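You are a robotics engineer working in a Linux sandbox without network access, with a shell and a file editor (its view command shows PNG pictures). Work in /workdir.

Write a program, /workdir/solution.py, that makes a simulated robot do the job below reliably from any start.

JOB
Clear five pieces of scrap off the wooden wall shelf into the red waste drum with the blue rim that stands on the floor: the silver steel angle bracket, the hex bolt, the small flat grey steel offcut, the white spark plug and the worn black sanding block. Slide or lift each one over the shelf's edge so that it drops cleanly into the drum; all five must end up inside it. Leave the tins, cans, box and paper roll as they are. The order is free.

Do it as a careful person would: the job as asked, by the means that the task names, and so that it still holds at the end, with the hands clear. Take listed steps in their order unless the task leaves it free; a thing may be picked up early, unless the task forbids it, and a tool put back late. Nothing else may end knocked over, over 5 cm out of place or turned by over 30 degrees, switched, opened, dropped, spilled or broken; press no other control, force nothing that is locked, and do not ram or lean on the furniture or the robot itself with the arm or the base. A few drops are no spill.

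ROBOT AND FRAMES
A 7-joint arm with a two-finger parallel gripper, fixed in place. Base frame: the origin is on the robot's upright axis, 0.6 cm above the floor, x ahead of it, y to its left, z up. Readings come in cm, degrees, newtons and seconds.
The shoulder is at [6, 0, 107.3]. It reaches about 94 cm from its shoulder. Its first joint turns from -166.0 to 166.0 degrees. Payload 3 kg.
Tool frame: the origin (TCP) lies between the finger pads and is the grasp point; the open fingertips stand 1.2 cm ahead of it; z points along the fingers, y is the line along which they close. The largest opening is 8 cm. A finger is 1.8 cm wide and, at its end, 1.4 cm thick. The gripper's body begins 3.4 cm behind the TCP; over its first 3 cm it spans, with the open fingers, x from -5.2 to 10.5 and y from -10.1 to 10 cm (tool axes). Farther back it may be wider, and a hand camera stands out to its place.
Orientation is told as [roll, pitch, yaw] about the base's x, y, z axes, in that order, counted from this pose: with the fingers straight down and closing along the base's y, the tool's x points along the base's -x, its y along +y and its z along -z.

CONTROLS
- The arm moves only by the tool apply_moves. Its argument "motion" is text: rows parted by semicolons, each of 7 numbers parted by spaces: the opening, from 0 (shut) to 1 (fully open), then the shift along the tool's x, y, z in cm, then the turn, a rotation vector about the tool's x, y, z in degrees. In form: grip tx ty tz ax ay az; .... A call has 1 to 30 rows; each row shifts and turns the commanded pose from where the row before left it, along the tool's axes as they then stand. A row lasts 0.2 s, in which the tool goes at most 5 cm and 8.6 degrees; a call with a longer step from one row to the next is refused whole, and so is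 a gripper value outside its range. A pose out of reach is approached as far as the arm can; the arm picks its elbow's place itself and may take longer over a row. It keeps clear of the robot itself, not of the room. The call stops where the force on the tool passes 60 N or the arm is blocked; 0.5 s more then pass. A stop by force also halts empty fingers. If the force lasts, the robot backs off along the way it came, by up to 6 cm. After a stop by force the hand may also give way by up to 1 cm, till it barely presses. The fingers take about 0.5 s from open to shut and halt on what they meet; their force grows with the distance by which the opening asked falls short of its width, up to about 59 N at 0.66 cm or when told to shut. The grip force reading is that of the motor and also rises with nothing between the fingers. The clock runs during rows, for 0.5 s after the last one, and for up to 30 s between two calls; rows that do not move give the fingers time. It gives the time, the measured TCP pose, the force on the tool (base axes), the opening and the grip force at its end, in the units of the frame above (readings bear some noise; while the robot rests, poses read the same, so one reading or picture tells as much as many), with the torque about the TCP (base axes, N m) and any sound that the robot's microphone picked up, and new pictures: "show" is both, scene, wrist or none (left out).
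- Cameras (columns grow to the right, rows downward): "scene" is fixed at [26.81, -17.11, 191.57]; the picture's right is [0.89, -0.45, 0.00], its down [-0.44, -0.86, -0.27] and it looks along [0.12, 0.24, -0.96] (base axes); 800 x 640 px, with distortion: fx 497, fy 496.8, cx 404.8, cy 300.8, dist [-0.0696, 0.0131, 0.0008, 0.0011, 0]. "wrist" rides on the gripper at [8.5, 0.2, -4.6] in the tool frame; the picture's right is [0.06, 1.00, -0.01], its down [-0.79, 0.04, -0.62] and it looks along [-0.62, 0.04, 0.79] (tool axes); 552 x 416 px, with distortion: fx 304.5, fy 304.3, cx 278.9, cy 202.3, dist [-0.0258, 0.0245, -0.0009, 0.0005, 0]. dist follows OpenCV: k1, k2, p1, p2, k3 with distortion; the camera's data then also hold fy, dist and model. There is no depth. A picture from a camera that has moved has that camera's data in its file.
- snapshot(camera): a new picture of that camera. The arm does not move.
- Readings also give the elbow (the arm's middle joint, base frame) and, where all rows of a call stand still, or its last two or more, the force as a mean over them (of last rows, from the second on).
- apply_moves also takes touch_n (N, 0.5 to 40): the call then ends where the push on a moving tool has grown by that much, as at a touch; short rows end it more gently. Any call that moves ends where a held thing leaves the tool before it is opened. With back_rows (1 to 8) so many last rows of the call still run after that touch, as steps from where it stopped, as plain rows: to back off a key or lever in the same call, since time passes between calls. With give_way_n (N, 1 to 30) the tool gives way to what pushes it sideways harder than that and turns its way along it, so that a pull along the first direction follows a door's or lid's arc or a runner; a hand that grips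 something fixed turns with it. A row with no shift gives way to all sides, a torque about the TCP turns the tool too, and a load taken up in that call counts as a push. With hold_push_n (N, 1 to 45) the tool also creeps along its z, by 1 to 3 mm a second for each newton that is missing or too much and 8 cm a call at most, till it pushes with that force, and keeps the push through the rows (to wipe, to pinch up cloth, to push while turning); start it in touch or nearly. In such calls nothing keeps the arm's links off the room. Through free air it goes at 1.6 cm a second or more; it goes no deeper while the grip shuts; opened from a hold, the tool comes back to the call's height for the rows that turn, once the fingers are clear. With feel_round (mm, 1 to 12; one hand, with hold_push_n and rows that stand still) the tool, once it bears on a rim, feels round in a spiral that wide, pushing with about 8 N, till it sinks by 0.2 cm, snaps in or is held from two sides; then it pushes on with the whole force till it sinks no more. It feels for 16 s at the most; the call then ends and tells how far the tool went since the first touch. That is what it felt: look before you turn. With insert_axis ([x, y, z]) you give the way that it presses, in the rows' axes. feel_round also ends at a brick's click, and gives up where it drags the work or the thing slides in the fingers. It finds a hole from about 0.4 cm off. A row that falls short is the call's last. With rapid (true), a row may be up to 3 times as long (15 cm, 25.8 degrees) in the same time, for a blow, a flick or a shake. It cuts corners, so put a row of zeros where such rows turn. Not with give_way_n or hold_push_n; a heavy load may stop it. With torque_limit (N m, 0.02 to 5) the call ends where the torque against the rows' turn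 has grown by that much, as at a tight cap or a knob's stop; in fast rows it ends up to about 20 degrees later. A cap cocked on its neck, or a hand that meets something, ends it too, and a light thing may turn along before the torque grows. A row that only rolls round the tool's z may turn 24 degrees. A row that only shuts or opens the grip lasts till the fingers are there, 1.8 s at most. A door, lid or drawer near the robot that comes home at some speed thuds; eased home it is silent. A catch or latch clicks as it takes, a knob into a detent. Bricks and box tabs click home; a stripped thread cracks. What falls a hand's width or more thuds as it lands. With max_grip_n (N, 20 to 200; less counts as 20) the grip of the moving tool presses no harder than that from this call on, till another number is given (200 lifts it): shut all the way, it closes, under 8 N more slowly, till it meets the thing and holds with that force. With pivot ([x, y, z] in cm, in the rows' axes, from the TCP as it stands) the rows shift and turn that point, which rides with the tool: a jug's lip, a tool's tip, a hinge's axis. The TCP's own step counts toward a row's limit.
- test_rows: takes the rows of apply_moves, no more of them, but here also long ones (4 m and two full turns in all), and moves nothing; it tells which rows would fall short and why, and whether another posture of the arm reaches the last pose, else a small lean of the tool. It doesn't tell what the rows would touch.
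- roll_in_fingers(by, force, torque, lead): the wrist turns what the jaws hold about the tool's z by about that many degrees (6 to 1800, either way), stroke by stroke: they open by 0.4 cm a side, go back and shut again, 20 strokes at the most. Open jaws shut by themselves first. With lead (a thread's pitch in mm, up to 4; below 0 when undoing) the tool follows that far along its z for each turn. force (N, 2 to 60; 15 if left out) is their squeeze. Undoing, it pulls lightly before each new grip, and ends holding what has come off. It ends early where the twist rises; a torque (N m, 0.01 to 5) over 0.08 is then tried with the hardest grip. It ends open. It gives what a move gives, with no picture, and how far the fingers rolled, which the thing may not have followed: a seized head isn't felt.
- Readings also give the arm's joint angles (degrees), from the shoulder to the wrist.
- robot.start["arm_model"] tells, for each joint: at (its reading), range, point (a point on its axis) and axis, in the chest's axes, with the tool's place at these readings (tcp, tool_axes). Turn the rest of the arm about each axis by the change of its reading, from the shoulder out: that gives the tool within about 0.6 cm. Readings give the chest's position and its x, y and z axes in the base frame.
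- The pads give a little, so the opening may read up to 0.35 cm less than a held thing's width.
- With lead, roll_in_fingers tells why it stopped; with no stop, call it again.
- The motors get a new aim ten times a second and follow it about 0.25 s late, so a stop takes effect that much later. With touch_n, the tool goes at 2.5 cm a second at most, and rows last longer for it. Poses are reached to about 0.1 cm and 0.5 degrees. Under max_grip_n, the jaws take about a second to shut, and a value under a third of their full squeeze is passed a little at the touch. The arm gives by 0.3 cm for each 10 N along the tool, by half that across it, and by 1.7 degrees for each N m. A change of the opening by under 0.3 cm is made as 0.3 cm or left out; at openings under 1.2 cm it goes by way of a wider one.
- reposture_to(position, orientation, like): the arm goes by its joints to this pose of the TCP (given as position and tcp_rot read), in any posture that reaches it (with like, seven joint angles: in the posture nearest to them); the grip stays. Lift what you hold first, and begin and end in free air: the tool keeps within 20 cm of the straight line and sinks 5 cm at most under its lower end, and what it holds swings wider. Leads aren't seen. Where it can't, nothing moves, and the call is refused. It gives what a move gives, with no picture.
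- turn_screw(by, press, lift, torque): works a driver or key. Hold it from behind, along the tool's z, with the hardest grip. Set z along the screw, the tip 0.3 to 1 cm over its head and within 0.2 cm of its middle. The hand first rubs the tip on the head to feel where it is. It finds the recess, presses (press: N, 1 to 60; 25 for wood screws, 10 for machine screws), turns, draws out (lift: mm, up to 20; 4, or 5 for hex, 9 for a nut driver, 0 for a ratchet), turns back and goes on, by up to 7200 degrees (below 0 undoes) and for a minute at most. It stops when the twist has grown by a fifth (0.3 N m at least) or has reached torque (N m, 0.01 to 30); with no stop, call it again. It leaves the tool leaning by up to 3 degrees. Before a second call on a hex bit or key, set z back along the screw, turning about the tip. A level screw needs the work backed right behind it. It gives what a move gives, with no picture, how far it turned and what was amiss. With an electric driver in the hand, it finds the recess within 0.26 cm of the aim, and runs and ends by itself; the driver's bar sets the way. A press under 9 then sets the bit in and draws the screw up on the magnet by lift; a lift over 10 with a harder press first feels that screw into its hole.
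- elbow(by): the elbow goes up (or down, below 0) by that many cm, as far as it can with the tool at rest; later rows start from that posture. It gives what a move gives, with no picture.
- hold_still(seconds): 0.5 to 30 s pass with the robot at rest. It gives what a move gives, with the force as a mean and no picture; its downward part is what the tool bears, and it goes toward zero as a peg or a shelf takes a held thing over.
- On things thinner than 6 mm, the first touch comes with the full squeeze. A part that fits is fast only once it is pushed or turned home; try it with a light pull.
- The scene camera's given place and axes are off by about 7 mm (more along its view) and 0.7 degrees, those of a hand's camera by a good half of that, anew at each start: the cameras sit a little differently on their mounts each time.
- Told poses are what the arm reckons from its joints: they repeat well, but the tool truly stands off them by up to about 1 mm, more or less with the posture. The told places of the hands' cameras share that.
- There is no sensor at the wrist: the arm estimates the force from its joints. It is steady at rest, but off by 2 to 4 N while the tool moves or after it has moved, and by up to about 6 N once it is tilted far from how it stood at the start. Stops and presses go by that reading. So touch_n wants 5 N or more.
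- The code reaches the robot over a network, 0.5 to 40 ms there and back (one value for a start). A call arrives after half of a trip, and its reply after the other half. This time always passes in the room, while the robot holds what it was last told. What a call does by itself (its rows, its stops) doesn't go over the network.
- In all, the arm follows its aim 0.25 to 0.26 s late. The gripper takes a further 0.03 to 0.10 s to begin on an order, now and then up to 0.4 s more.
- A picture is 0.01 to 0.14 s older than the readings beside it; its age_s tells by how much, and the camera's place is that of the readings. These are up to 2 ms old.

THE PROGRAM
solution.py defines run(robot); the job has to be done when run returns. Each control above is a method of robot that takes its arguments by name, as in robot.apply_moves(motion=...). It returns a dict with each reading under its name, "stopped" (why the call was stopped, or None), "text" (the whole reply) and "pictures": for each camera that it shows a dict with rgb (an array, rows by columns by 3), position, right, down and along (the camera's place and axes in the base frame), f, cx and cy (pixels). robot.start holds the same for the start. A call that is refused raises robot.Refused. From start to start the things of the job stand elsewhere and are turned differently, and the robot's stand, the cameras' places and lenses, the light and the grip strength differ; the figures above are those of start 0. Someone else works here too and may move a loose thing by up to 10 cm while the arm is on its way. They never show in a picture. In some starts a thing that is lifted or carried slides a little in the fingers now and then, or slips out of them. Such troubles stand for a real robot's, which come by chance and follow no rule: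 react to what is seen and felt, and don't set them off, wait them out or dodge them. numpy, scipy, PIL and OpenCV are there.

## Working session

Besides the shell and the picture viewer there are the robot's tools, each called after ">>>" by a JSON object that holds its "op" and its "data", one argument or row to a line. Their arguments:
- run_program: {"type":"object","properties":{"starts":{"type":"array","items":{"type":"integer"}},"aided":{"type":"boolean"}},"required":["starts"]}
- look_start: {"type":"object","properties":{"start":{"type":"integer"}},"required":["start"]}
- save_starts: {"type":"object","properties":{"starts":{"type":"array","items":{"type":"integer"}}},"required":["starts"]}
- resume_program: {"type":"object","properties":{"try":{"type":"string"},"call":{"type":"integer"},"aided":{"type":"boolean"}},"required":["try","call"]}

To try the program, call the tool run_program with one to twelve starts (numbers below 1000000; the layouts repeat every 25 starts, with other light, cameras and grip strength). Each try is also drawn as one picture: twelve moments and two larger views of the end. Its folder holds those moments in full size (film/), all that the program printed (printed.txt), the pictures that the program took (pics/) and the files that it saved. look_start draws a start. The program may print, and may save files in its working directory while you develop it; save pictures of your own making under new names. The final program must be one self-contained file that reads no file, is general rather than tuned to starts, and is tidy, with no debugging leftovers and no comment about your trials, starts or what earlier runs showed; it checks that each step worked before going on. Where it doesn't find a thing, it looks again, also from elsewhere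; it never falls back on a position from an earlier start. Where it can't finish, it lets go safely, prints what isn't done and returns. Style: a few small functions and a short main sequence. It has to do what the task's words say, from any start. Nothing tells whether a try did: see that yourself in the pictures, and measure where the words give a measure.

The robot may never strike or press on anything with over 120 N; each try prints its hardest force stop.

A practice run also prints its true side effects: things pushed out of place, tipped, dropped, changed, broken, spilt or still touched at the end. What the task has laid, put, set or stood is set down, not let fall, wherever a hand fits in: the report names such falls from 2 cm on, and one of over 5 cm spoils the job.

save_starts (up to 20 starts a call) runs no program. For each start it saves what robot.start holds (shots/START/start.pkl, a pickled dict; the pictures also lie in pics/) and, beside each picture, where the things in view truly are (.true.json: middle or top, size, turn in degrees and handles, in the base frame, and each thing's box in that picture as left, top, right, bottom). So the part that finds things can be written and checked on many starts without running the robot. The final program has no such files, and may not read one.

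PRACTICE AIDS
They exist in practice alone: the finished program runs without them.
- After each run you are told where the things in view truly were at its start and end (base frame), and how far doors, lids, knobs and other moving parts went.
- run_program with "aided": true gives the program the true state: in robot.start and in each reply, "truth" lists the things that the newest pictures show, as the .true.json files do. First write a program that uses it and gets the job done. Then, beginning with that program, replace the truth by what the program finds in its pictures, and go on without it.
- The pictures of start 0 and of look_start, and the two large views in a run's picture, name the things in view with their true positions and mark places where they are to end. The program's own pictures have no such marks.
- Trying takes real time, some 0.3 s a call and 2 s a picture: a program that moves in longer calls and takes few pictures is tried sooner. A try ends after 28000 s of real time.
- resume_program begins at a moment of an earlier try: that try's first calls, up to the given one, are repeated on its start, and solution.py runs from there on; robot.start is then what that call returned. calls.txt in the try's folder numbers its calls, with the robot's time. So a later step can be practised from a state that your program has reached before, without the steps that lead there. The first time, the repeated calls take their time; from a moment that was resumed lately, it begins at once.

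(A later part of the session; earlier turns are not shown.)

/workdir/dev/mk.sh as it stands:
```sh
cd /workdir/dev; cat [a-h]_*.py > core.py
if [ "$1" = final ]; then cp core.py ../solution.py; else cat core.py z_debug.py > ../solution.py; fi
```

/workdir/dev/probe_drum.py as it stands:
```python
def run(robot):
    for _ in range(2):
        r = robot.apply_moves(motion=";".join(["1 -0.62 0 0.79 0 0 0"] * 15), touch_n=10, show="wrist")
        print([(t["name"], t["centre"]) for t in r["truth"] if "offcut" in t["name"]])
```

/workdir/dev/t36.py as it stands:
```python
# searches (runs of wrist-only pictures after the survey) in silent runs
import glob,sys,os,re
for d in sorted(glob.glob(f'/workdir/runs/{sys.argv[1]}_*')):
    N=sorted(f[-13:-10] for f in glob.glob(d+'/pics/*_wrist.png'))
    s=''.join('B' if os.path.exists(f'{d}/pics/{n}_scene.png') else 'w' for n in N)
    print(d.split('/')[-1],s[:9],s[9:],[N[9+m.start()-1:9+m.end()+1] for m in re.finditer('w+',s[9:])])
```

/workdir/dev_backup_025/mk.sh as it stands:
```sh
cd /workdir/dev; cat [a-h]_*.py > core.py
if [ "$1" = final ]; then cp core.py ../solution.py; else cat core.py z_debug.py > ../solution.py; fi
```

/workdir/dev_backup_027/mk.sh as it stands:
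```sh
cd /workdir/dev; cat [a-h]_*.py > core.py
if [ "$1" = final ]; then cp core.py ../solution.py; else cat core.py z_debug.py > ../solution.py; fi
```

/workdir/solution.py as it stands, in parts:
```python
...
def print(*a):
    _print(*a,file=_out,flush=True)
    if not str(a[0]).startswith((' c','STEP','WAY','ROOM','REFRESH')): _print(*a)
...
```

>>> {"op": "run_program", "data": {
  "starts": [115,12,13,23],
  "aided": true
}}

```text
start 115: the program ran to its end; ended at 550 s after 257 calls; force stops 0; side effects: none; picture: runs/050_start115/film.png
truly, at the start (base frame, cm): steel bracket middle [94.0, 6.0, 94.9], turned -174.0 degrees; waste drum middle [42.4, -24.0, 27.3], turned -145.0 degrees; hex bolt middle [77.4, 2.9, 93.3], turned -35.0 degrees; steel offcut middle [73.6, 12.8, 92.6], turned 104.0 degrees; spark plug middle [58.7, 14.8, 93.2], turned -42.0 degrees; sanding block middle [37.7, 43.6, 94.1], turned -140.0 degrees
truly, at the end (base frame, cm): steel bracket middle [31.6, -23.4, 1.5], turned 119.0 degrees; waste drum middle [42.4, -24.0, 27.3], turned -145.0 degrees; hex bolt middle [51.3, -13.0, 2.0], turned -60.0 degrees; steel offcut middle [40.9, -36.3, 1.3], turned 139.0 degrees; spark plug middle [44.6, -39.1, 2.0], turned -81.0 degrees; sanding block middle [54.6, -23.2, 2.9], turned 96.0 degrees
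! c31 stopped in row 4: the held thing left the tool; the commanded pose is now the measured one
! failed c34 discard take hex bolt
! seek ended c38 {'sanding block': (42.4, 11.2), 'angle bracket': (109.4, 21.1), 'spark plug': (77.2, 4.0), 'steel offcut': (89.7, 12.4), 'hex bolt': (98.3, 8.7)} missing []
! c51 stopped: the held thing left the tool; the commanded pose is now the measured one
! failed c53 discard take sanding block
! seek ended c57 {'angle bracket': (109.4, 21.1), 'spark plug': (77.2, 4.0), 'steel offcut': (89.7, 12.4), 'hex bolt': (98.3, 8.7), 'sanding block': (50.9, 14.1)} missing []
! failed c125 discard take steel offcut
! seek ended c129 {'sanding block': (50.9, 14.1), 'steel offcut': (81.1, 10.8)} missing []
! c157 stopped: the held thing left the tool; the commanded pose is now the measured one
! failed c158 discard take steel offcut
! seek ended c163 {'sanding block': (50.9, 14.1), 'steel offcut': (87.0, 6.9)} missing []
! failed c218 slide drag sanding block
! failed c234 slide drag sanding block

start 12: the program ran to its end; ended at 331 s after 137 calls; force stops 0; side effects: none; picture: runs/050_start12/film.png
truly, at the start (base frame, cm): steel bracket middle [77.7, 0.8, 93.9], turned -169.0 degrees; waste drum middle [40.5, -18.0, 30.8], turned -33.0 degrees; hex bolt middle [58.0, 17.9, 92.3], turned -38.0 degrees; steel offcut middle [34.9, 34.5, 91.6], turned 168.0 degrees; spark plug middle [41.6, 29.3, 92.2], turned -45.0 degrees; sanding block middle [21.9, 53.0, 93.1], turned -58.0 degrees; abrasive discs box middle [60.7, 32.2, 104.9], turned -78.0 degrees; masking paper roll middle [90.2, 12.4, 127.4], turned -28.0 degrees; primer can middle [73.4, 31.1, 101.4], turned -22.0 degrees; cavity wax can middle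 [53.5, 43.4, 101.4], turned 3.0 degrees
truly, at the end (base frame, cm): steel bracket middle [35.8, -15.2, 2.8], turned -5.0 degrees; waste drum middle [40.5, -18.0, 30.8], turned -33.0 degrees; hex bolt middle [35.8, -6.2, 1.2], turned 86.0 degrees; steel offcut middle [39.0, -15.8, 1.0], turned -25.0 degrees; spark plug middle [42.8, -6.6, 1.1], turned -147.0 degrees; sanding block middle [32.6, -15.6, 2.5], turned -115.0 degrees
! c33 stopped: the held thing left the tool; the commanded pose is now the measured one
! failed c34 discard take angle bracket
! seek ended c39 {'sanding block': (46.5, 6.9), 'spark plug': (77.1, 3.8), 'steel offcut': (68.6, 2.9), 'hex bolt': (96.7, 7.2), 'angle bracket': (108.1, 6.2)} missing []
REFUSED reposture_to it found no way there; nothing moved
REFUSED reposture_to it found no way there; nothing moved

start 13: the program ran to its end; ended at 404 s after 170 calls; force stops 0; side effects: none; picture: runs/050_start13/film.png
truly, at the start (base frame, cm): steel bracket middle [90.9, 0.7, 95.2], turned 84.0 degrees; waste drum middle [40.9, -18.8, 31.1], turned -68.0 degrees; hex bolt middle [71.1, 15.8, 93.6], turned -38.0 degrees; steel offcut middle [89.5, 19.4, 92.9], turned -110.0 degrees; spark plug middle [55.3, 30.1, 93.5], turned -48.0 degrees; sanding block middle [34.2, 60.7, 94.4], turned -147.0 degrees; seam sealer tin middle [57.3, 44.5, 99.7], turned -63.0 degrees; abrasive discs box middle [71.1, 33.4, 106.2], turned -107.0 degrees; zinc spray can middle [51.9, 60.6, 102.7], turned -71.0 degrees; combination spanner middle [61.0, 63.4, 128.7], turned 42.0 degrees; cavity wax can middle [74.9, 46.0, 102.7], turned -13.0 degrees; combination spanner middle [57.3, 67.5, 129.2], turned -137.0 degrees
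truly, at the end (base frame, cm): steel bracket middle [34.8, -10.3, 1.9], turned 22.0 degrees; waste drum middle [40.9, -18.8, 31.1], turned -68.0 degrees; hex bolt middle [33.7, -6.5, 2.5], turned 142.0 degrees; steel offcut middle [43.2, -10.4, 1.7], turned 62.0 degrees; spark plug middle [32.9, -17.4, 2.4], turned 118.0 degrees; sanding block middle [42.0, -19.2, 3.3], turned 36.0 degrees
REFUSED reposture_to it found no way there; nothing moved
! failed c130 slide drag steel offcut

start 23: the program ran to its end; ended at 398 s after 182 calls; force stops 0; side effects: none; picture: runs/050_start23/film.png
truly, at the start (base frame, cm): steel bracket middle [77.8, 11.1, 95.1], turned 43.0 degrees; waste drum middle [44.1, 2.3, 27.7], turned 50.0 degrees; hex bolt middle [58.7, 24.6, 93.4], turned -48.0 degrees; steel offcut middle [69.1, 14.4, 92.8], turned -161.0 degrees; spark plug middle [47.3, 41.4, 93.4], turned -40.0 degrees; sanding block middle [23.7, 58.0, 94.3], turned 159.0 degrees; seam sealer tin middle [37.5, 50.7, 99.6], turned -44.0 degrees; combination spanner middle [43.3, 68.7, 128.6], turned 50.0 degrees; combination spanner middle [39.1, 72.2, 129.1], turned -129.0 degrees; cavity wax can middle [52.2, 52.0, 102.6], turned -80.0 degrees; zinc spray can middle [40.6, 65.3, 102.6], turned -35.0 degrees; combination spanner middle [34.9, 75.8, 129.6], turned -132.0 degrees; abrasive discs box middle [59.1, 41.5, 106.1], turned -15.0 degrees; combination spanner middle [30.7, 79.4, 130.1], turned 141.0 degrees; drive belt middle [40.4, 69.6, 151.5], turned -41.0 degrees; combination spanner middle [26.6, 83.0, 130.5], turned -41.0 degrees
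truly, at the end (base frame, cm): steel bracket middle [42.2, 6.2, 7.2], turned -15.0 degrees; waste drum middle [44.1, 2.3, 27.7], turned 50.0 degrees; hex bolt middle [51.5, 0.5, 2.2], turned 164.0 degrees; steel offcut middle [37.7, -2.0, 1.5], turned 150.0 degrees; spark plug middle [57.5, -2.9, 2.2], turned 148.0 degrees; sanding block middle [42.3, 4.2, 3.0], turned 131.0 degrees; primer can middle [69.8, 32.8, 102.6], turned -39.0 degrees; abrasive discs box middle [59.1, 41.5, 106.1], turned -15.0 degrees
```

```bash
cd /workdir && sed -n '/ c114 /,/ c126 /p' runs/050_start115/debug.txt | cut -c1-200; echo; for s in 115 12 13 23; do echo == $s; awk '/^STEP/{p=($0~/take spark plug/)} p' runs/050_start$s/debug.txt | grep -E "rows[3-9]  \[.*gap 1\.|^STEP" | cut -c1-120; done; sh dev/mk.sh final; cp solution.py dev/final_051.py; python -m pyflakes solution.py 2>/dev/null; python -c "import ast;ast.parse(open('solution.py').read())"; grep -c "development only" solution.py
```

```text
 c114 t273.5 rows1 reposture_to [96.42 -5.59  8.02] F [-0.3, 1.0, -0.4] gap 3.04 0.1  
 c115 t274.7 rows1 reposture_to [91.72  9.48  6.96] F [0.8, 0.0, 1.1] gap 3.04 0.1  
 c116 t276.0 rows3  [91.71  9.45  6.95] F [0.0, 0.4, 1.7] gap 4.83 0.1  
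 c117 t276.9 rows2 {'show': 'both'} [91.71  9.45  6.95] F [0.2, 0.3, 1.8] gap 4.83 0.0  
REFRESH t0.1 ['hex bolt gone', 'steel offcut d=[ 0.   -0.14  0.16] agree 0.93 err [ 0.01 -0.1 ]']
STEP t0.0 take steel offcut cost 2.5 at [-0.2 -0.   1.4] z [-0.2  0.3] cam -57 gap 4.8 spare 2.0 
WAY t0.9 [(91, 11, 2), (91, 11, 5), (88, 7, 9), (96, -26, -1), (96, -40, -21)] spare 0.6 hazard 27 of 70 cm
 c118 t279.4 rows2 {'touch_n': 10} [91.36 10.08  6.94] F [-1.5, 0.7, -0.2] gap 4.83 0.0  
 c119 t281.9 rows10 {'touch_n': 10} [90.91 10.8   2.43] F [-0.3, 0.3, 1.4] gap 4.83 0.0  
 c120 t283.2 rows4 {'touch_n': 10} [89.97 12.21  2.  ] F [0.4, 1.9, 0.7] gap 4.83 0.0  
 c121 t285.8 rows12 {'touch_n': 6} [89.96 12.15  1.44] F [-0.8, 1.8, 1.5] gap 4.83 0.1 stopped in row 10: TOUCH 
 c122 t288.7 rows12  [89.96 12.15  1.44] F [-0.3, 2.0, 1.1] gap 0.0 17.7  
 c123 t290.0 rows3  [89.96 12.15  1.44] F [-0.6, 2.1, 0.7] gap 4.83 0.0  
 c124 t290.9 rows2  [90.93 10.75  2.47] F [0.0, 1.3, 0.2] gap 4.83 0.1  
 c125 t292.4 rows5  [91.34 10.17  6.94] F [-0.9, 0.5, 0.9] gap 4.83 0.1  
! failed c125 discard take steel offcut
WAY t0.1 [(91, 10, 7), (105, -4, 32)] spare 4.1 
 c126 t294.9 rows1 reposture_to [104.9   -4.21  31.94] F [1.7, 1.1, -2.3] gap 4.83 0.0  

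== 115
STEP t0.2 take spark plug cost 1.0 at [-1.2 -0.   1.3] z [0.01 0.12] cam -96 gap 2.9 spare 2.5 
STEP t0.2 take spark plug cost 1.0 at [-1.2 -0.   1.3] z [0.01 0.12] cam -95 gap 2.9 spare 2.6 
 c67 t149.1 rows9  [77.07  2.78  1.33] F [0.6, 0.6, 0.9] gap 1.06 18.2  
 c68 t150.2 rows3  [77.11  2.8   3.77] F [-0.9, -0.3, -1.0] gap 1.06 18.9  
== 12
STEP t0.2 take spark plug cost 1.2 at [-1.1  0.   1.4] z [0.02 0.24] cam -96 gap 2.9 spare 2.3 
STEP t0.2 take spark plug cost 1.2 at [-1.1  0.   1.4] z [0.03 0.24] cam -96 gap 2.9 spare 2.2 
 c67 t161.3 rows3  [76.92  2.78  3.72] F [-0.8, -0.4, -2.3] gap 1.02 39.3  
== 13
STEP t0.1 take spark plug cost 0.7 at [1.1 0.  1.4] z [0.03 0.36] cam -95 gap 3.6 spare 2.5 
STEP t0.1 take spark plug cost 0.7 at [ 1.1 -0.   1.4] z [0.03 0.36] cam -95 gap 3.6 spare 2.4 
 c66 t180.4 rows9  [77.26  4.97  1.41] F [-0.4, 1.9, 0.7] gap 1.78 47.9  
 c67 t181.5 rows3  [77.27  4.92  3.73] F [0.2, 0.7, -2.0] gap 1.78 48.2  
== 23
STEP t0.1 take spark plug cost 0.3 at [1.  0.  1.3] z [-0.01  0.12] cam -85 gap 3.6 spare 2.8 
STEP t0.1 take spark plug cost 0.3 at [1.  0.  1.3] z [-0.01  0.12] cam -85 gap 3.6 spare 2.9 
 c168 t365.2 rows9  [79.39  5.55  1.24] F [-0.7, 0.4, -1.3] gap 1.79 17.5  
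 c169 t366.3 rows3  [79.33  5.32  3.73] F [-0.8, 1.1, -2.4] gap 1.79 17.3  
0
```

>>> {"op": "run_program", "data": {
  "starts": [124,125,126,127,128,129,130,131,132,133,134,135]
}}

```text
start 124: the program ran to its end; ended at 335 s after 150 calls; force stops 0; side effects: none; picture: runs/051_start124/film.png
truly, at the start (base frame, cm): steel bracket middle [76.6, 11.6, 94.1], turned -34.0 degrees; waste drum middle [47.8, 7.1, 27.7], turned 135.0 degrees; hex bolt middle [62.5, 21.9, 92.5], turned -48.0 degrees; steel offcut middle [58.0, 24.0, 91.8], turned -138.0 degrees; spark plug middle [45.9, 33.6, 92.4], turned -46.0 degrees; sanding block middle [24.6, 59.4, 93.3], turned 167.0 degrees; zinc spray can middle [37.3, 58.8, 101.6], turned -24.0 degrees; seam sealer tin middle [49.6, 52.1, 98.6], turned -50.0 degrees; combination spanner middle [49.6, 67.0, 127.6], turned 46.0 degrees
truly, at the end (base frame, cm): steel bracket middle [40.5, 11.6, 2.6], turned -88.0 degrees; waste drum middle [47.8, 7.1, 27.7], turned 135.0 degrees; hex bolt middle [54.3, 17.5, 1.3], turned -4.0 degrees; steel offcut middle [47.3, 13.2, 0.5], turned -155.0 degrees; spark plug middle [55.8, 2.5, 1.2], turned -153.0 degrees; sanding block middle [49.4, 4.3, 2.1], turned 85.0 degrees; primer can middle [73.3, 29.4, 101.6], turned -2.0 degrees; abrasive discs box middle [67.1, 37.9, 105.1], turned -32.0 degrees; cavity wax can middle [60.5, 47.5, 101.6], turned -37.0 degrees; seam sealer tin middle [49.6, 52.1, 98.6], turned -50.0 degrees

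start 125: the program ran to its end; ended at 341 s after 136 calls; force stops 0; side effects: none; picture: runs/051_start125/film.png
truly, at the start (base frame, cm): steel bracket middle [83.0, 1.1, 93.9], turned -20.0 degrees; waste drum middle [45.8, -32.0, 28.7], turned 24.0 degrees; hex bolt middle [68.5, 13.7, 92.3], turned -35.0 degrees; steel offcut middle [62.4, 16.9, 91.5], turned 36.0 degrees; spark plug middle [56.2, 31.4, 92.2], turned -38.0 degrees; sanding block middle [25.9, 50.4, 93.1], turned -89.0 degrees; seam sealer tin middle [46.4, 35.3, 98.4], turned -84.0 degrees
truly, at the end (base frame, cm): steel bracket middle [38.8, -21.4, 2.9], turned -139.0 degrees; waste drum middle [45.8, -32.0, 28.7], turned 24.0 degrees; hex bolt middle [54.5, -21.3, 1.1], turned -159.0 degrees; spark plug middle [47.4, -18.6, 1.0], turned 143.0 degrees; sanding block middle [43.3, -34.6, 1.9], turned 93.0 degrees

start 126: the program ran to its end; ended at 345 s after 136 calls; force stops 0; side effects: none; picture: runs/051_start126/film.png
truly, at the start (base frame, cm): steel bracket middle [78.9, 32.3, 94.6], turned 8.0 degrees; waste drum middle [46.4, 1.3, 30.6], turned -80.0 degrees; hex bolt middle [64.0, 31.3, 92.9], turned -41.0 degrees; steel offcut middle [67.9, 21.4, 92.2], turned 114.0 degrees; spark plug middle [46.1, 41.9, 92.9], turned -41.0 degrees; sanding block middle [28.8, 62.8, 93.8], turned 20.0 degrees
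truly, at the end (base frame, cm): steel bracket middle [49.2, 8.2, 3.4], turned -48.0 degrees; waste drum middle [46.4, 1.3, 30.6], turned -80.0 degrees; hex bolt middle [56.0, -8.2, 1.8], turned -69.0 degrees; steel offcut middle [47.2, -0.7, 1.1], turned -72.0 degrees; spark plug middle [56.2, 10.7, 1.7], turned 54.0 degrees; sanding block middle [41.2, -5.0, 4.3], turned -37.0 degrees

start 127: the program ran to its end; ended at 350 s after 138 calls; force stops 0; side effects: none; picture: runs/051_start127/film.png
truly, at the start (base frame, cm): steel bracket middle [63.2, 18.7, 93.8], turned -9.0 degrees; waste drum middle [38.5, -22.7, 30.5], turned -71.0 degrees; hex bolt middle [56.5, 28.8, 92.1], turned -57.0 degrees; steel offcut middle [69.9, 28.2, 91.4], turned -12.0 degrees; spark plug middle [38.7, 38.6, 92.1], turned -42.0 degrees; sanding block middle [8.6, 69.1, 93.0], turned -138.0 degrees; seam sealer tin middle [40.0, 54.0, 98.3], turned -19.0 degrees; cavity wax can middle [51.8, 51.9, 101.3], turned -23.0 degrees; abrasive discs box middle [60.4, 47.2, 104.8], turned -31.0 degrees; combination spanner middle [40.6, 72.4, 127.3], turned 49.0 degrees; combination spanner middle [36.5, 76.0, 127.8], turned -130.0 degrees; zinc spray can middle [32.0, 73.1, 101.3], turned 20.0 degrees
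truly, at the end (base frame, cm): steel bracket middle [26.1, -23.3, 2.3], turned -38.0 degrees; waste drum middle [38.5, -22.7, 30.5], turned -71.0 degrees; hex bolt middle [39.3, -37.7, 1.0], turned 45.0 degrees; steel offcut middle [31.9, -31.8, 0.3], turned 175.0 degrees; spark plug middle [27.0, -30.3, 0.9], turned 32.0 degrees; sanding block middle [42.0, -19.0, 1.8], turned -77.0 degrees

start 128: the program ran to its end; ended at 409 s after 174 calls; force stops 0; side effects: none; picture: runs/051_start128/film.png
truly, at the start (base frame, cm): steel bracket middle [73.5, -40.7, 94.6], turned -7.0 degrees; waste drum middle [26.4, -43.5, 29.0], turned -60.0 degrees; hex bolt middle [61.8, -29.0, 92.9], turned -79.0 degrees; steel offcut middle [73.1, -33.6, 92.2], turned -41.0 degrees; spark plug middle [67.3, -8.5, 92.9], turned -87.0 degrees; sanding block middle [80.6, 31.5, 93.8], turned -169.0 degrees; seam sealer tin middle [63.8, 4.2, 99.1], turned -133.0 degrees; combination spanner middle [84.3, 13.3, 128.1], turned 3.0 degrees; zinc spray can middle [71.6, 20.7, 102.1], turned -28.0 degrees; combination spanner middle [84.0, 18.8, 128.6], turned -176.0 degrees; cavity wax can middle [78.5, -1.5, 102.1], turned -126.0 degrees; combination spanner middle [83.8, 24.3, 129.0], turned -179.0 degrees; abrasive discs box middle [79.5, -17.4, 105.6], turned -88.0 degrees; combination spanner middle [83.5, 29.8, 129.5], turned 94.0 degrees; masking tape roll middle [83.7, -0.6, 152.4], turned -88.0 degrees; drive belt middle [83.0, 16.1, 150.9], turned -88.0 degrees
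truly, at the end (base frame, cm): steel bracket middle [20.8, -45.4, 3.6], turned -77.0 degrees; waste drum middle [26.4, -43.5, 29.0], turned -60.0 degrees; hex bolt middle [15.5, -33.2, 2.9], turned 29.0 degrees; steel offcut middle [20.7, -39.0, 1.0], turned -101.0 degrees; spark plug middle [22.7, -39.8, 1.8], turned 9.0 degrees; sanding block middle [36.4, -50.5, 4.3], turned 63.0 degrees

start 129: the program ran to its end; ended at 348 s after 148 calls; force stops 0; side effects: none; picture: runs/051_start129/film.png
truly, at the start (base frame, cm): steel bracket middle [76.2, 22.2, 94.2], turned -125.0 degrees; waste drum middle [47.2, -2.3, 30.0], turned 27.0 degrees; hex bolt middle [57.7, 22.0, 92.5], turned -61.0 degrees; steel offcut middle [58.1, 29.4, 91.8], turned -6.0 degrees; spark plug middle [45.8, 39.5, 92.5], turned -44.0 degrees; sanding block middle [12.8, 64.3, 93.4], turned -115.0 degrees; seam sealer tin middle [35.3, 51.1, 98.7], turned -2.0 degrees; zinc spray can middle [40.8, 61.7, 101.7], turned -44.0 degrees; cavity wax can middle [50.8, 49.0, 101.7], turned -4.0 degrees; combination spanner middle [43.6, 66.8, 127.7], turned 46.0 degrees; combination spanner middle [39.7, 70.7, 128.1], turned -133.0 degrees; combination spanner middle [35.8, 74.5, 128.6], turned -136.0 degrees; combination spanner middle [31.8, 78.4, 129.1], turned 137.0 degrees; abrasive discs box middle [60.7, 42.3, 105.2], turned -34.0 degrees; combination spanner middle [27.9, 82.3, 129.6], turned -45.0 degrees; stone chip tin middle [16.4, 79.5, 95.2], turned -75.0 degrees
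truly, at the end (base frame, cm): steel bracket middle [50.9, 4.3, 3.0], turned -100.0 degrees; waste drum middle [47.2, -2.3, 30.0], turned 27.0 degrees; hex bolt middle [41.3, -16.7, 1.3], turned 173.0 degrees; steel offcut middle [35.7, 2.6, 0.6], turned 64.0 degrees; spark plug middle [55.4, -1.7, 1.3], turned 144.0 degrees; sanding block middle [41.9, -3.0, 2.2], turned 120.0 degrees; primer can middle [69.0, 31.6, 101.7], turned -66.0 degrees; abrasive discs box middle [60.7, 42.3, 105.2], turned -34.0 degrees; masking paper roll middle [86.6, 18.1, 127.7], turned -87.0 degrees

start 130: the program ran to its end; ended at 334 s after 156 calls; force stops 0; side effects: none; picture: runs/051_start130/film.png
truly, at the start (base frame, cm): steel bracket middle [68.6, 18.2, 94.5], turned 90.0 degrees; waste drum middle [59.6, 0.9, 27.9], turned 60.0 degrees; hex bolt middle [57.3, 20.7, 92.9], turned -24.0 degrees; steel offcut middle [52.6, 18.4, 92.2], turned 72.0 degrees; spark plug middle [40.7, 32.0, 92.8], turned -43.0 degrees; sanding block middle [16.3, 59.7, 93.7], turned -117.0 degrees; combination spanner middle [38.0, 69.3, 128.5], turned -129.0 degrees; combination spanner middle [33.9, 72.9, 129.0], turned -132.0 degrees; combination spanner middle [42.2, 65.7, 128.0], turned 50.0 degrees; combination spanner middle [29.7, 76.5, 129.5], turned 140.0 degrees; zinc spray can middle [31.2, 65.8, 102.0], turned -67.0 degrees; combination spanner middle [25.6, 80.1, 129.9], turned -41.0 degrees; combination spanner middle [21.4, 83.7, 130.4], turned -146.0 degrees; seam sealer tin middle [41.6, 46.2, 99.0], turned -73.0 degrees; combination spanner middle [17.2, 87.3, 130.9], turned 139.0 degrees; drive belt middle [39.3, 66.7, 150.9], turned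 -41.0 degrees
truly, at the end (base frame, cm): steel bracket middle [65.0, -7.2, 5.7], turned 104.0 degrees; waste drum middle [59.6, 0.9, 27.9], turned 60.0 degrees; hex bolt middle [60.9, 12.0, 1.7], turned 164.0 degrees; steel offcut middle [49.4, -3.2, 0.9], turned 65.0 degrees; spark plug middle [51.7, -0.3, 1.6], turned 57.0 degrees; sanding block middle [61.6, 1.1, 2.4], turned 105.0 degrees; masking paper roll middle [85.1, 20.1, 128.0], turned -45.0 degrees; primer can middle [71.5, 36.6, 102.0], turned -8.0 degrees; abrasive discs box middle [60.5, 39.2, 105.5], turned -28.0 degrees

start 131: the program ran to its end; ended at 343 s after 151 calls; force stops 0; side effects: none; picture: runs/051_start131/film.png
truly, at the start (base frame, cm): steel bracket middle [70.3, 20.7, 94.5], turned 41.0 degrees; waste drum middle [47.2, -1.0, 27.4], turned -180.0 degrees; hex bolt middle [55.7, 21.0, 92.8], turned -49.0 degrees; steel offcut middle [54.8, 14.8, 92.1], turned -32.0 degrees; spark plug middle [40.0, 32.7, 92.8], turned -44.0 degrees; sanding block middle [24.2, 71.0, 93.7], turned 55.0 degrees; zinc spray can middle [30.2, 61.4, 102.0], turned -14.0 degrees; seam sealer tin middle [42.2, 49.7, 99.0], turned -5.0 degrees; combination spanner middle [39.6, 70.0, 128.4], turned -133.0 degrees; combination spanner middle [43.5, 66.2, 128.0], turned 46.0 degrees; combination spanner middle [35.6, 73.8, 128.9], turned -136.0 degrees; combination spanner middle [31.7, 77.7, 129.4], turned 137.0 degrees; stone chip tin middle [13.1, 74.5, 95.5], turned -25.0 degrees; combination spanner middle [27.8, 81.5, 129.9], turned -44.0 degrees; combination spanner middle [23.8, 85.4, 130.4], turned -149.0 degrees
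truly, at the end (base frame, cm): steel bracket middle [46.0, -2.9, 3.2], turned 139.0 degrees; waste drum middle [47.2, -1.0, 27.4], turned -180.0 degrees; hex bolt middle [36.2, -1.9, 1.5], turned -15.0 degrees; steel offcut middle [36.3, -5.6, 0.9], turned 118.0 degrees; spark plug middle [39.1, -9.7, 1.5], turned 172.0 degrees; sanding block middle [53.4, 6.9, 4.1], turned -100.0 degrees; abrasive discs box middle [59.5, 38.0, 105.5], turned -59.0 degrees; primer can middle [71.8, 34.1, 102.0], turned -35.0 degrees; masking paper roll middle [83.4, 17.9, 128.0], turned 3.0 degrees

start 132: the program ran to its end; ended at 442 s after 195 calls; force stops 0; side effects: none; picture: runs/051_start132/film.png
truly, at the start (base frame, cm): steel bracket middle [66.5, -48.8, 94.4], turned 50.0 degrees; waste drum middle [40.2, -49.8, 27.7], turned 13.0 degrees; hex bolt middle [59.6, -22.4, 92.7], turned -87.0 degrees; steel offcut middle [70.5, -32.6, 92.0], turned -48.0 degrees; spark plug middle [63.8, -0.9, 92.7], turned -83.0 degrees; sanding block middle [48.6, 44.5, 93.6], turned -75.0 degrees
truly, at the end (base frame, cm): steel bracket middle [38.3, -38.5, 2.9], turned -11.0 degrees; waste drum middle [40.2, -49.8, 27.7], turned 13.0 degrees; hex bolt middle [48.6, -52.6, 1.5], turned -120.0 degrees; steel offcut middle [40.6, -49.8, 4.2], turned -63.0 degrees; spark plug middle [50.7, -41.3, 1.5], turned -169.0 degrees; sanding block middle [43.0, -54.6, 2.4], turned 150.0 degrees; masking paper roll middle [81.2, -42.5, 127.9], turned -88.0 degrees; primer can middle [75.3, -22.0, 101.9], turned -26.0 degrees

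start 133: the program ran to its end; ended at 319 s after 136 calls; force stops 0; side effects: none; picture: runs/051_start133/film.png
truly, at the start (base frame, cm): steel bracket middle [85.9, -4.1, 95.4], turned -55.0 degrees; waste drum middle [70.6, -14.5, 29.0], turned -41.0 degrees; hex bolt middle [65.9, 12.3, 93.8], turned -39.0 degrees; steel offcut middle [59.0, 11.6, 93.1], turned -75.0 degrees; spark plug middle [56.7, 30.5, 93.7], turned -51.0 degrees; sanding block middle [28.4, 56.4, 94.6], turned -27.0 degrees; seam sealer tin middle [45.4, 43.3, 99.9], turned -20.0 degrees; cavity wax can middle [62.6, 40.1, 102.9], turned -41.0 degrees; combination spanner middle [57.8, 57.9, 128.9], turned 39.0 degrees; zinc spray can middle [52.7, 56.8, 102.9], turned -14.0 degrees; combination spanner middle [54.4, 62.2, 129.4], turned -140.0 degrees; combination spanner middle [50.9, 66.5, 129.9], turned -143.0 degrees; abrasive discs box middle [72.3, 28.7, 106.4], turned -49.0 degrees; combination spanner middle [47.5, 70.8, 130.4], turned 130.0 degrees
truly, at the end (base frame, cm): steel bracket middle [67.9, -10.5, 7.6], turned -102.0 degrees; waste drum middle [70.6, -14.5, 29.0], turned -41.0 degrees; hex bolt middle [83.5, -23.8, 2.5], turned 108.0 degrees; steel offcut middle [79.6, -1.9, 1.9], turned 165.0 degrees; spark plug middle [82.4, -9.5, 2.5], turned 9.0 degrees; sanding block middle [68.0, -15.4, 3.4], turned -94.0 degrees; primer can middle [76.9, 19.3, 102.9], turned -68.0 degrees; masking paper roll middle [91.7, 6.3, 128.9], turned -71.0 degrees

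start 134: the program ran to its end; ended at 373 s after 155 calls; force stops 0; side effects: none; picture: runs/051_start134/film.png
truly, at the start (base frame, cm): steel bracket middle [74.6, 23.0, 94.3], turned 10.0 degrees; waste drum middle [50.9, -10.0, 27.8], turned 104.0 degrees; hex bolt middle [62.5, 25.1, 92.6], turned -32.0 degrees; steel offcut middle [59.1, 35.8, 91.9], turned -161.0 degrees; spark plug middle [46.1, 36.6, 92.6], turned -47.0 degrees; sanding block middle [31.4, 71.8, 93.5], turned 55.0 degrees; masking paper roll middle [90.3, 16.4, 127.8], turned -77.0 degrees; primer can middle [72.2, 33.7, 101.8], turned -61.0 degrees
truly, at the end (base frame, cm): steel bracket middle [56.7, -5.6, 3.1], turned -62.0 degrees; waste drum middle [50.9, -10.0, 27.8], turned 104.0 degrees; hex bolt middle [64.7, -9.2, 1.4], turned 57.0 degrees; spark plug middle [36.4, -6.7, 1.3], turned 159.0 degrees; sanding block middle [48.0, -7.6, 4.2], turned -131.0 degrees; primer can middle [72.2, 33.7, 101.8], turned -61.0 degrees

start 135: the program ran to its end; ended at 1032 s after 602 calls; force stops 0; side effects: none; picture: runs/051_start135/film.png
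truly, at the start (base frame, cm): steel bracket middle [84.7, 28.5, 94.4], turned -136.0 degrees; waste drum middle [69.0, 4.8, 28.4], turned -1.0 degrees; hex bolt middle [64.3, 24.8, 92.8], turned -24.0 degrees; steel offcut middle [68.1, 17.2, 92.1], turned -76.0 degrees; spark plug middle [52.5, 43.5, 92.7], turned -42.0 degrees; sanding block middle [23.3, 64.7, 93.6], turned -150.0 degrees
truly, at the end (base frame, cm): steel bracket middle [72.9, 5.7, 3.2], turned -138.0 degrees; waste drum middle [69.0, 4.8, 28.4], turned -1.0 degrees; hex bolt middle [82.2, 1.9, 1.6], turned -177.0 degrees; steel offcut middle [69.0, 8.9, 0.8], turned -136.0 degrees; spark plug middle [76.0, 17.5, 1.5], turned -123.0 degrees; sanding block middle [62.7, 13.2, 2.4], turned 31.0 degrees; primer can middle [76.9, 33.0, 101.9], turned 11.0 degrees; masking paper roll middle [91.8, 20.1, 127.9], turned -23.0 degrees; abrasive discs box middle [64.7, 44.3, 105.4], turned 3.0 degrees
```

```bash
cd /workdir && python dev/t36.py 051; wc -c runs/051_*/printed.txt | tail -1; cp dev/probe_drum.py solution.py
python - <<'E'
from PIL import Image, ImageDraw
import glob
F=sorted(glob.glob('runs/051_start135/pics/*_wrist.png'))[9:]
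print(len(F))
n=8; w,h=230,173
W=Image.new('RGB',(n*w,((len(F)+n-1)//n)*h))
for i,f in enumerate(F):
    im=Image.open(f).resize((w,h)); ImageDraw.Draw(im).text((3,3),f[-13:-10],fill=(255,255,0)); W.paste(im,(i%n*w,i//n*h))
W.save('/tmp/m135.png')
E
```

```text
051_start124 BBwBwBwBw BBBBBBBBBBBB []
051_start125 BBwBwBwBw BBBBBBBBBBBB []
051_start126 BBwBwBwBw BBBBBBBBBBBB []
051_start127 BBwBwBwBw BBBBBBBBBBBB []
051_start128 BBwBwBwBw BBBBBBBBBBBBBBBB []
051_start129 BBwBwBwBw BBBBBBBBBBBB []
051_start130 BBwBwBwBw BBBBBBBBBBBBB []
051_start131 BBwBwBwBw BBBBBBBBBBBB []
051_start132 BBwBwBwBw BBBBBBBBBBBBBBBBBBBBBBBB []
051_start133 BBwBwBwBw BBBBBBBBBBB []
051_start134 BBwBwBwBw BBBBBBBBBBBBBB []
051_start135 BBwBwBwBw BBBBBBBwwBwwBBBBBBBwwBBBBBBBBBBBBBBBBBBBBBBBBwwBBBBBBBBB [['114', '127', '130', '134'], ['134', '147', '150', '156'], ['231', '243', '246', '249'], ['508', '520', '523', '526']]
0 total
56
```

>>> {"op": "resume_program", "data": {
  "try": "051_start125",
  "call": 136,
  "aided": true
}}

```text
start 125: the program ran to its end; ended at 354 s after 2 calls; force stops 0; side effects: none; picture: runs/052_start125/film.png
truly, at the start (base frame, cm): steel bracket middle [83.0, 1.1, 93.9], turned -20.0 degrees; waste drum middle [45.8, -32.0, 28.7], turned 24.0 degrees; hex bolt middle [68.5, 13.7, 92.3], turned -35.0 degrees; steel offcut middle [62.4, 16.9, 91.5], turned 36.0 degrees; spark plug middle [56.2, 31.4, 92.2], turned -38.0 degrees; sanding block middle [25.9, 50.4, 93.1], turned -89.0 degrees; seam sealer tin middle [46.4, 35.3, 98.4], turned -84.0 degrees
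truly, at the end (base frame, cm): steel bracket middle [38.8, -21.4, 2.9], turned -139.0 degrees; waste drum middle [45.8, -32.0, 28.7], turned 24.0 degrees; hex bolt middle [54.5, -21.3, 1.1], turned -159.0 degrees; steel offcut middle [42.5, -20.3, 0.4], turned 86.0 degrees; spark plug middle [47.4, -18.6, 1.0], turned 143.0 degrees; sanding block middle [43.3, -34.6, 1.9], turned 93.0 degrees
[('steel offcut', [42.5, -20.3, 0.4])]
[('steel offcut', [42.5, -20.3, 0.4])]
```

>>> {"op": "resume_program", "data": {
  "try": "051_start134",
  "call": 155,
  "aided": true
}}

```text
start 134: the program ran to its end; ended at 386 s after 2 calls; force stops 0; side effects: none; picture: runs/053_start134/film.png
truly, at the start (base frame, cm): steel bracket middle [74.6, 23.0, 94.3], turned 10.0 degrees; waste drum middle [50.9, -10.0, 27.8], turned 104.0 degrees; hex bolt middle [62.5, 25.1, 92.6], turned -32.0 degrees; steel offcut middle [59.1, 35.8, 91.9], turned -161.0 degrees; spark plug middle [46.1, 36.6, 92.6], turned -47.0 degrees; sanding block middle [31.4, 71.8, 93.5], turned 55.0 degrees; masking paper roll middle [90.3, 16.4, 127.8], turned -77.0 degrees; primer can middle [72.2, 33.7, 101.8], turned -61.0 degrees
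truly, at the end (base frame, cm): steel bracket middle [56.7, -5.6, 3.1], turned -62.0 degrees; waste drum middle [50.9, -10.0, 27.8], turned 104.0 degrees; hex bolt middle [64.7, -9.2, 1.4], turned 57.0 degrees; spark plug middle [36.4, -6.7, 1.3], turned 159.0 degrees; sanding block middle [48.0, -7.6, 4.2], turned -131.0 degrees
[('steel offcut', [47.7, -5.9, 0.7])]
[('steel offcut', [47.7, -5.9, 0.7])]
```

```bash
cd /workdir && cp dev/final_051.py solution.py
```

```text
(no output)
```

View /tmp/m135.png

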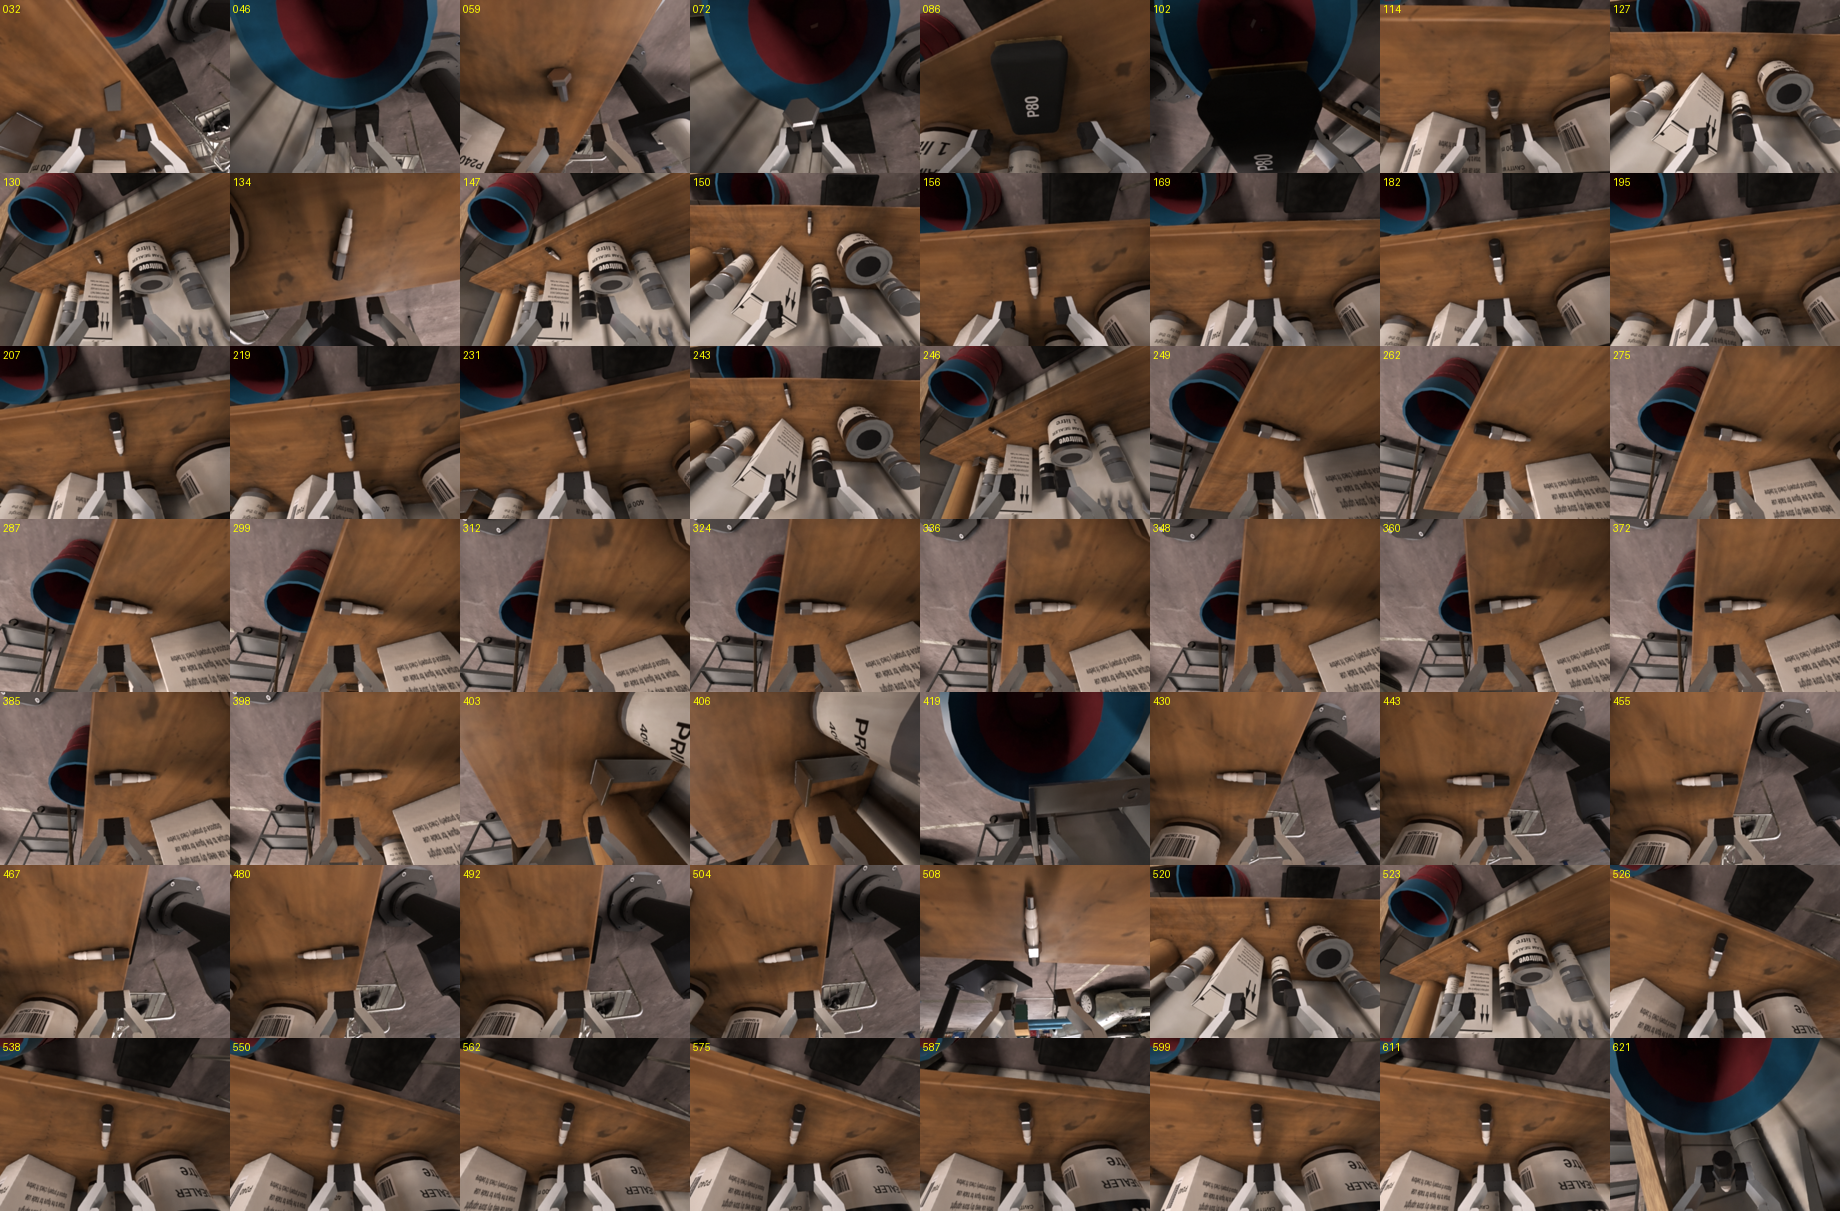

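```bash
cd /workdir && sh dev/mk.sh; awk '{printf "%s:%s%s ", $1,$2,substr($4,1,1)}' runs/051_start135/calls.txt | cut -c900-2400; cat runs/051_start135/pics/114_wrist.json | head -c 900
```

```text
:217.7a 97:219.7a 98:221.4a 99:223.7a 100:226.6a 101:227.7a 102:229.1r 103:230.4a 104:232.3r 105:234.2r 106:235.1r 107:236.0a 108:238.8r 109:239.7a 110:245.1r 111:247.0r 112:248.3a 113:249.3a 114:252.4a 115:254.4a 116:256.1a 117:258.6a 118:260.3a 119:261.7a 120:263.0a 121:263.6r 122:264.9a 123:266.4r 124:271.9r 125:272.9a 126:275.5r 127:276.4r 128:277.3a 129:278.9r 130:280.4r 131:281.6r 132:282.9a 133:283.9a 134:288.7a 135:291.2a 136:292.2a 137:294.3a 138:295.1a 139:295.8a 140:297.8a 141:298.5a 142:299.6a 143:300.4a 144:301.9a 145:302.9a 146:307.1a 147:309.7a 148:310.6a 149:313.1a 150:313.8a 151:314.5a 152:316.5a 153:317.2a 154:318.4a 155:319.1a 156:320.6a 157:321.6a 158:325.6a 159:328.1a 160:328.8a 161:331.2a 162:332.0a 163:332.7a 164:334.7a 165:335.4a 166:336.6a 167:337.3a 168:338.8a 169:339.8a 170:343.8a 171:346.4a 172:347.3a 173:349.5a 174:350.2a 175:350.9a 176:352.9a 177:353.6a 178:354.8a 179:355.5a 180:357.0a 181:358.0a 182:362.3a 183:364.6a 184:365.3a 185:367.6a 186:368.3a 187:369.0a 188:371.0a 189:371.7a 190:372.9a 191:373.6a 192:375.1a 193:376.1a 194:380.6a 195:382.9a 196:383.6a 197:386.1a 198:386.8a 199:387.5a 200:389.5a 201:390.2a 202:391.4a 203:392.1a 204:393.6a 205:394.6a 206:398.1a 207:399.8a 208:401.4a 209:403.8a 210:406.1a 211:407.6a 212:408.9a 213:410.1a 214:411.5r 215:413.5r 216:414.4r 217:415.3a 218:418.1r 219:419.0a 220:424.6r 221:426.0a 222:426.9a 223:431.1a 224:433.7a 225:434.6a 226:436.8a 227:437.5a 228:438.3a 229:439.0a 230:441.0a 231:441.7a 232:442.9a 
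{"position": [43.32, 31.37, 101.39], "right": [-0.7525, 0.6568, 0.0463], "down": [0.43, 0.4369, 0.7901], "along": [0.4988, 0.6146, -0.6112], "f": 278.4, "cx": 267.5, "cy": 215.8, "fy": 279.0, "dist": [-0.0541, 0.0214, -0.0008, -0.0009, 0], "model": "radial", "age_s": 0.032}
```

>>> {"op": "run_program", "data": {
  "starts": [135],
  "aided": true
}}

```text
start 135: the program ran to its end; ended at 431 s after 207 calls; force stops 0; side effects: none; picture: runs/054_start135/film.png
truly, at the start (base frame, cm): steel bracket middle [84.7, 28.5, 94.4], turned -136.0 degrees; waste drum middle [69.0, 4.8, 28.4], turned -1.0 degrees; hex bolt middle [64.3, 24.8, 92.8], turned -24.0 degrees; steel offcut middle [68.1, 17.2, 92.1], turned -76.0 degrees; spark plug middle [52.5, 43.5, 92.7], turned -42.0 degrees; sanding block middle [23.3, 64.7, 93.6], turned -150.0 degrees
truly, at the end (base frame, cm): steel bracket middle [65.0, 2.2, 2.9], turned -84.0 degrees; waste drum middle [69.0, 4.8, 28.4], turned -1.0 degrees; hex bolt middle [66.0, -7.9, 1.6], turned 161.0 degrees; steel offcut middle [55.7, 5.3, 0.8], turned -67.0 degrees; spark plug middle [72.1, -8.5, 1.5], turned 114.0 degrees; sanding block middle [70.7, 6.1, 2.4], turned 130.0 degrees; primer can middle [76.9, 33.0, 101.9], turned 11.0 degrees; masking paper roll middle [91.8, 20.1, 127.9], turned -23.0 degrees; abrasive discs box middle [64.7, 44.3, 105.4], turned 3.0 degrees
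! failed c36 discard take steel offcut
! seek ended c41 {'sanding block': (41.5, 8.2), 'angle bracket': (111.2, 22.9), 'hex bolt': (98.6, 6.4), 'spark plug': (77.4, 12.4), 'steel offcut': (112.4, 8.2)} missing []
! c52 stopped in row 4: the held thing left the tool; the commanded pose is now the measured one
! failed c55 discard take hex bolt
! seek ended c61 {'sanding block': (41.5, 8.2), 'angle bracket': (111.2, 22.9), 'spark plug': (77.4, 12.4), 'steel offcut': (112.4, 8.2), 'hex bolt': (98.2, 6.7)} missing []
! c178 stopped: the held thing left the tool; the commanded pose is now the measured one
! failed c179 discard take angle bracket
! seek ended c185 {'angle bracket': (113.0, 12.4)} missing []
```

```bash
cd /workdir && cp dev/final_051.py solution.py; d=$(ls -d runs/*_start135 | tail -1); awk '/^STEP/{p=($0~/spark plug/)} p' $d/debug.txt | cut -c1-200 | head -70
```

```text
STEP t0.1 take spark plug cost 1.5 at [ 3.2 -0.   1.4] z [-0.02  0.24] cam -84 gap 3.0 spare 2.6 
WAY t0.2 [(117, -10, -17), (117, -15, -16), (116, -13, 0), (106, -4, 7), (88, 3, 8), (78, 7, 7)] spare 2.7 
 c86 t179.4 rows1 reposture_to [117.05 -14.57 -15.5 ] F [1.4, 3.0, 0.9] gap 8.01 0.2  
 c87 t180.7 rows1 reposture_to [115.63 -13.03  -0.33] F [0.8, 0.6, -0.4] gap 8.01 0.1  
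 c88 t182.0 rows1 reposture_to [106.35  -4.03   6.96] F [0.8, 1.3, 0.0] gap 8.01 0.0  
 c89 t184.3 rows1 reposture_to [87.98  2.58  8.46] F [-0.6, 1.4, -0.2] gap 8.01 0.1  
 c90 t185.8 rows1 reposture_to [78.    6.78  6.87] F [1.7, 0.1, 0.6] gap 8.01 0.0  
 c91 t187.2 rows3  [78.01  6.78  6.89] F [1.7, 0.1, 0.7] gap 2.97 0.1  
 c92 t188.1 rows2 {'show': 'both'} [78.01  6.78  6.89] F [1.7, 0.0, 0.4] gap 2.97 0.1  
REFRESH t0.2 ['spark plug d=[-0.12 -0.16 -0.61] agree 0.89 err [ 0.01 -0.14]', 'sanding block gone']
STEP t0.1 take spark plug cost 1.4 at [ 3.2 -0.   1.4] z [-0.02  0.24] cam -85 gap 3.0 spare 2.9 
WAY t2.3 [(78, 7, 4), (89, 2, 6), (110, 1, 9), (120, -11, 6), (118, -15, -4), (117, -7, -17)] spare 1.9 hazard 3 of 77 cm
 c93 t192.2 rows1 {'touch_n': 10} [77.82  7.21  6.9 ] F [0.8, 0.1, 0.4] gap 2.97 0.1  
 c94 t194.1 rows7 {'touch_n': 10} [77.89  7.23  3.65] F [1.5, 1.2, 1.0] gap 2.97 0.1  
 c95 t195.6 rows5 {'touch_n': 10} [77.65  8.98  1.9 ] F [-0.7, 0.4, 1.8] gap 2.97 0.0  
 c96 t198.6 rows12 {'touch_n': 6} [77.7   8.98  1.34] F [-1.0, 1.5, 1.4] gap 2.97 0.1 stopped in row 12: TOUCH 
 c97 t200.9 rows9  [77.67  9.03  1.34] F [0.8, 1.1, 0.5] gap 1.26 16.3  
 c98 t202.4 rows4  [77.82  7.17  3.78] F [0.9, 1.8, -0.7] gap 1.26 16.2  
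 c99 t203.7 rows1 reposture_to [88.91  2.4   5.73] F [0.5, 1.8, -0.5] gap 1.26 16.1  
 c100 t204.8 rows1 reposture_to [110.06   0.63   8.6 ] F [1.9, 2.4, -0.7] gap 1.26 15.7  
 c101 t206.7 rows1 reposture_to [120.13 -11.35   6.31] F [1.1, 0.6, -0.6] gap 1.26 16.3  
 c102 t208.4 rows1 reposture_to [118.03 -14.78  -3.88] F [1.0, 0.8, -0.2] gap 1.26 15.6  
 c103 t209.8 rows1 reposture_to [116.56  -7.37 -17.41] F [1.4, 1.2, 0.5] gap 1.26 16.2  
 c104 t210.7 rows2 {'show': 'both'} [116.56  -7.35 -17.41] F [0.8, 0.6, 0.1] gap 1.26 16.3  
REFRESH drum [-0.05 -0.04]
 c105 t222.5 rows28 {'touch_n': 12} [116.77  -5.35 -44.5 ] F [1.3, 0.2, 0.9] gap 1.23 27.0  
 c106 t224.1 rows3  [116.75  -5.35 -44.53] F [1.3, 0.2, 0.8] gap 8.01 0.3  [('heard', 'thud, thud')]
 c107 t226.6 rows10  [116.4   -7.32 -17.47] F [1.4, 0.9, 0.1] gap 8.01 0.1  
 c108 t227.9 rows3  [116.43  -7.28 -17.43] F [0.9, 1.7, -0.6] gap 2.97 0.0  
```

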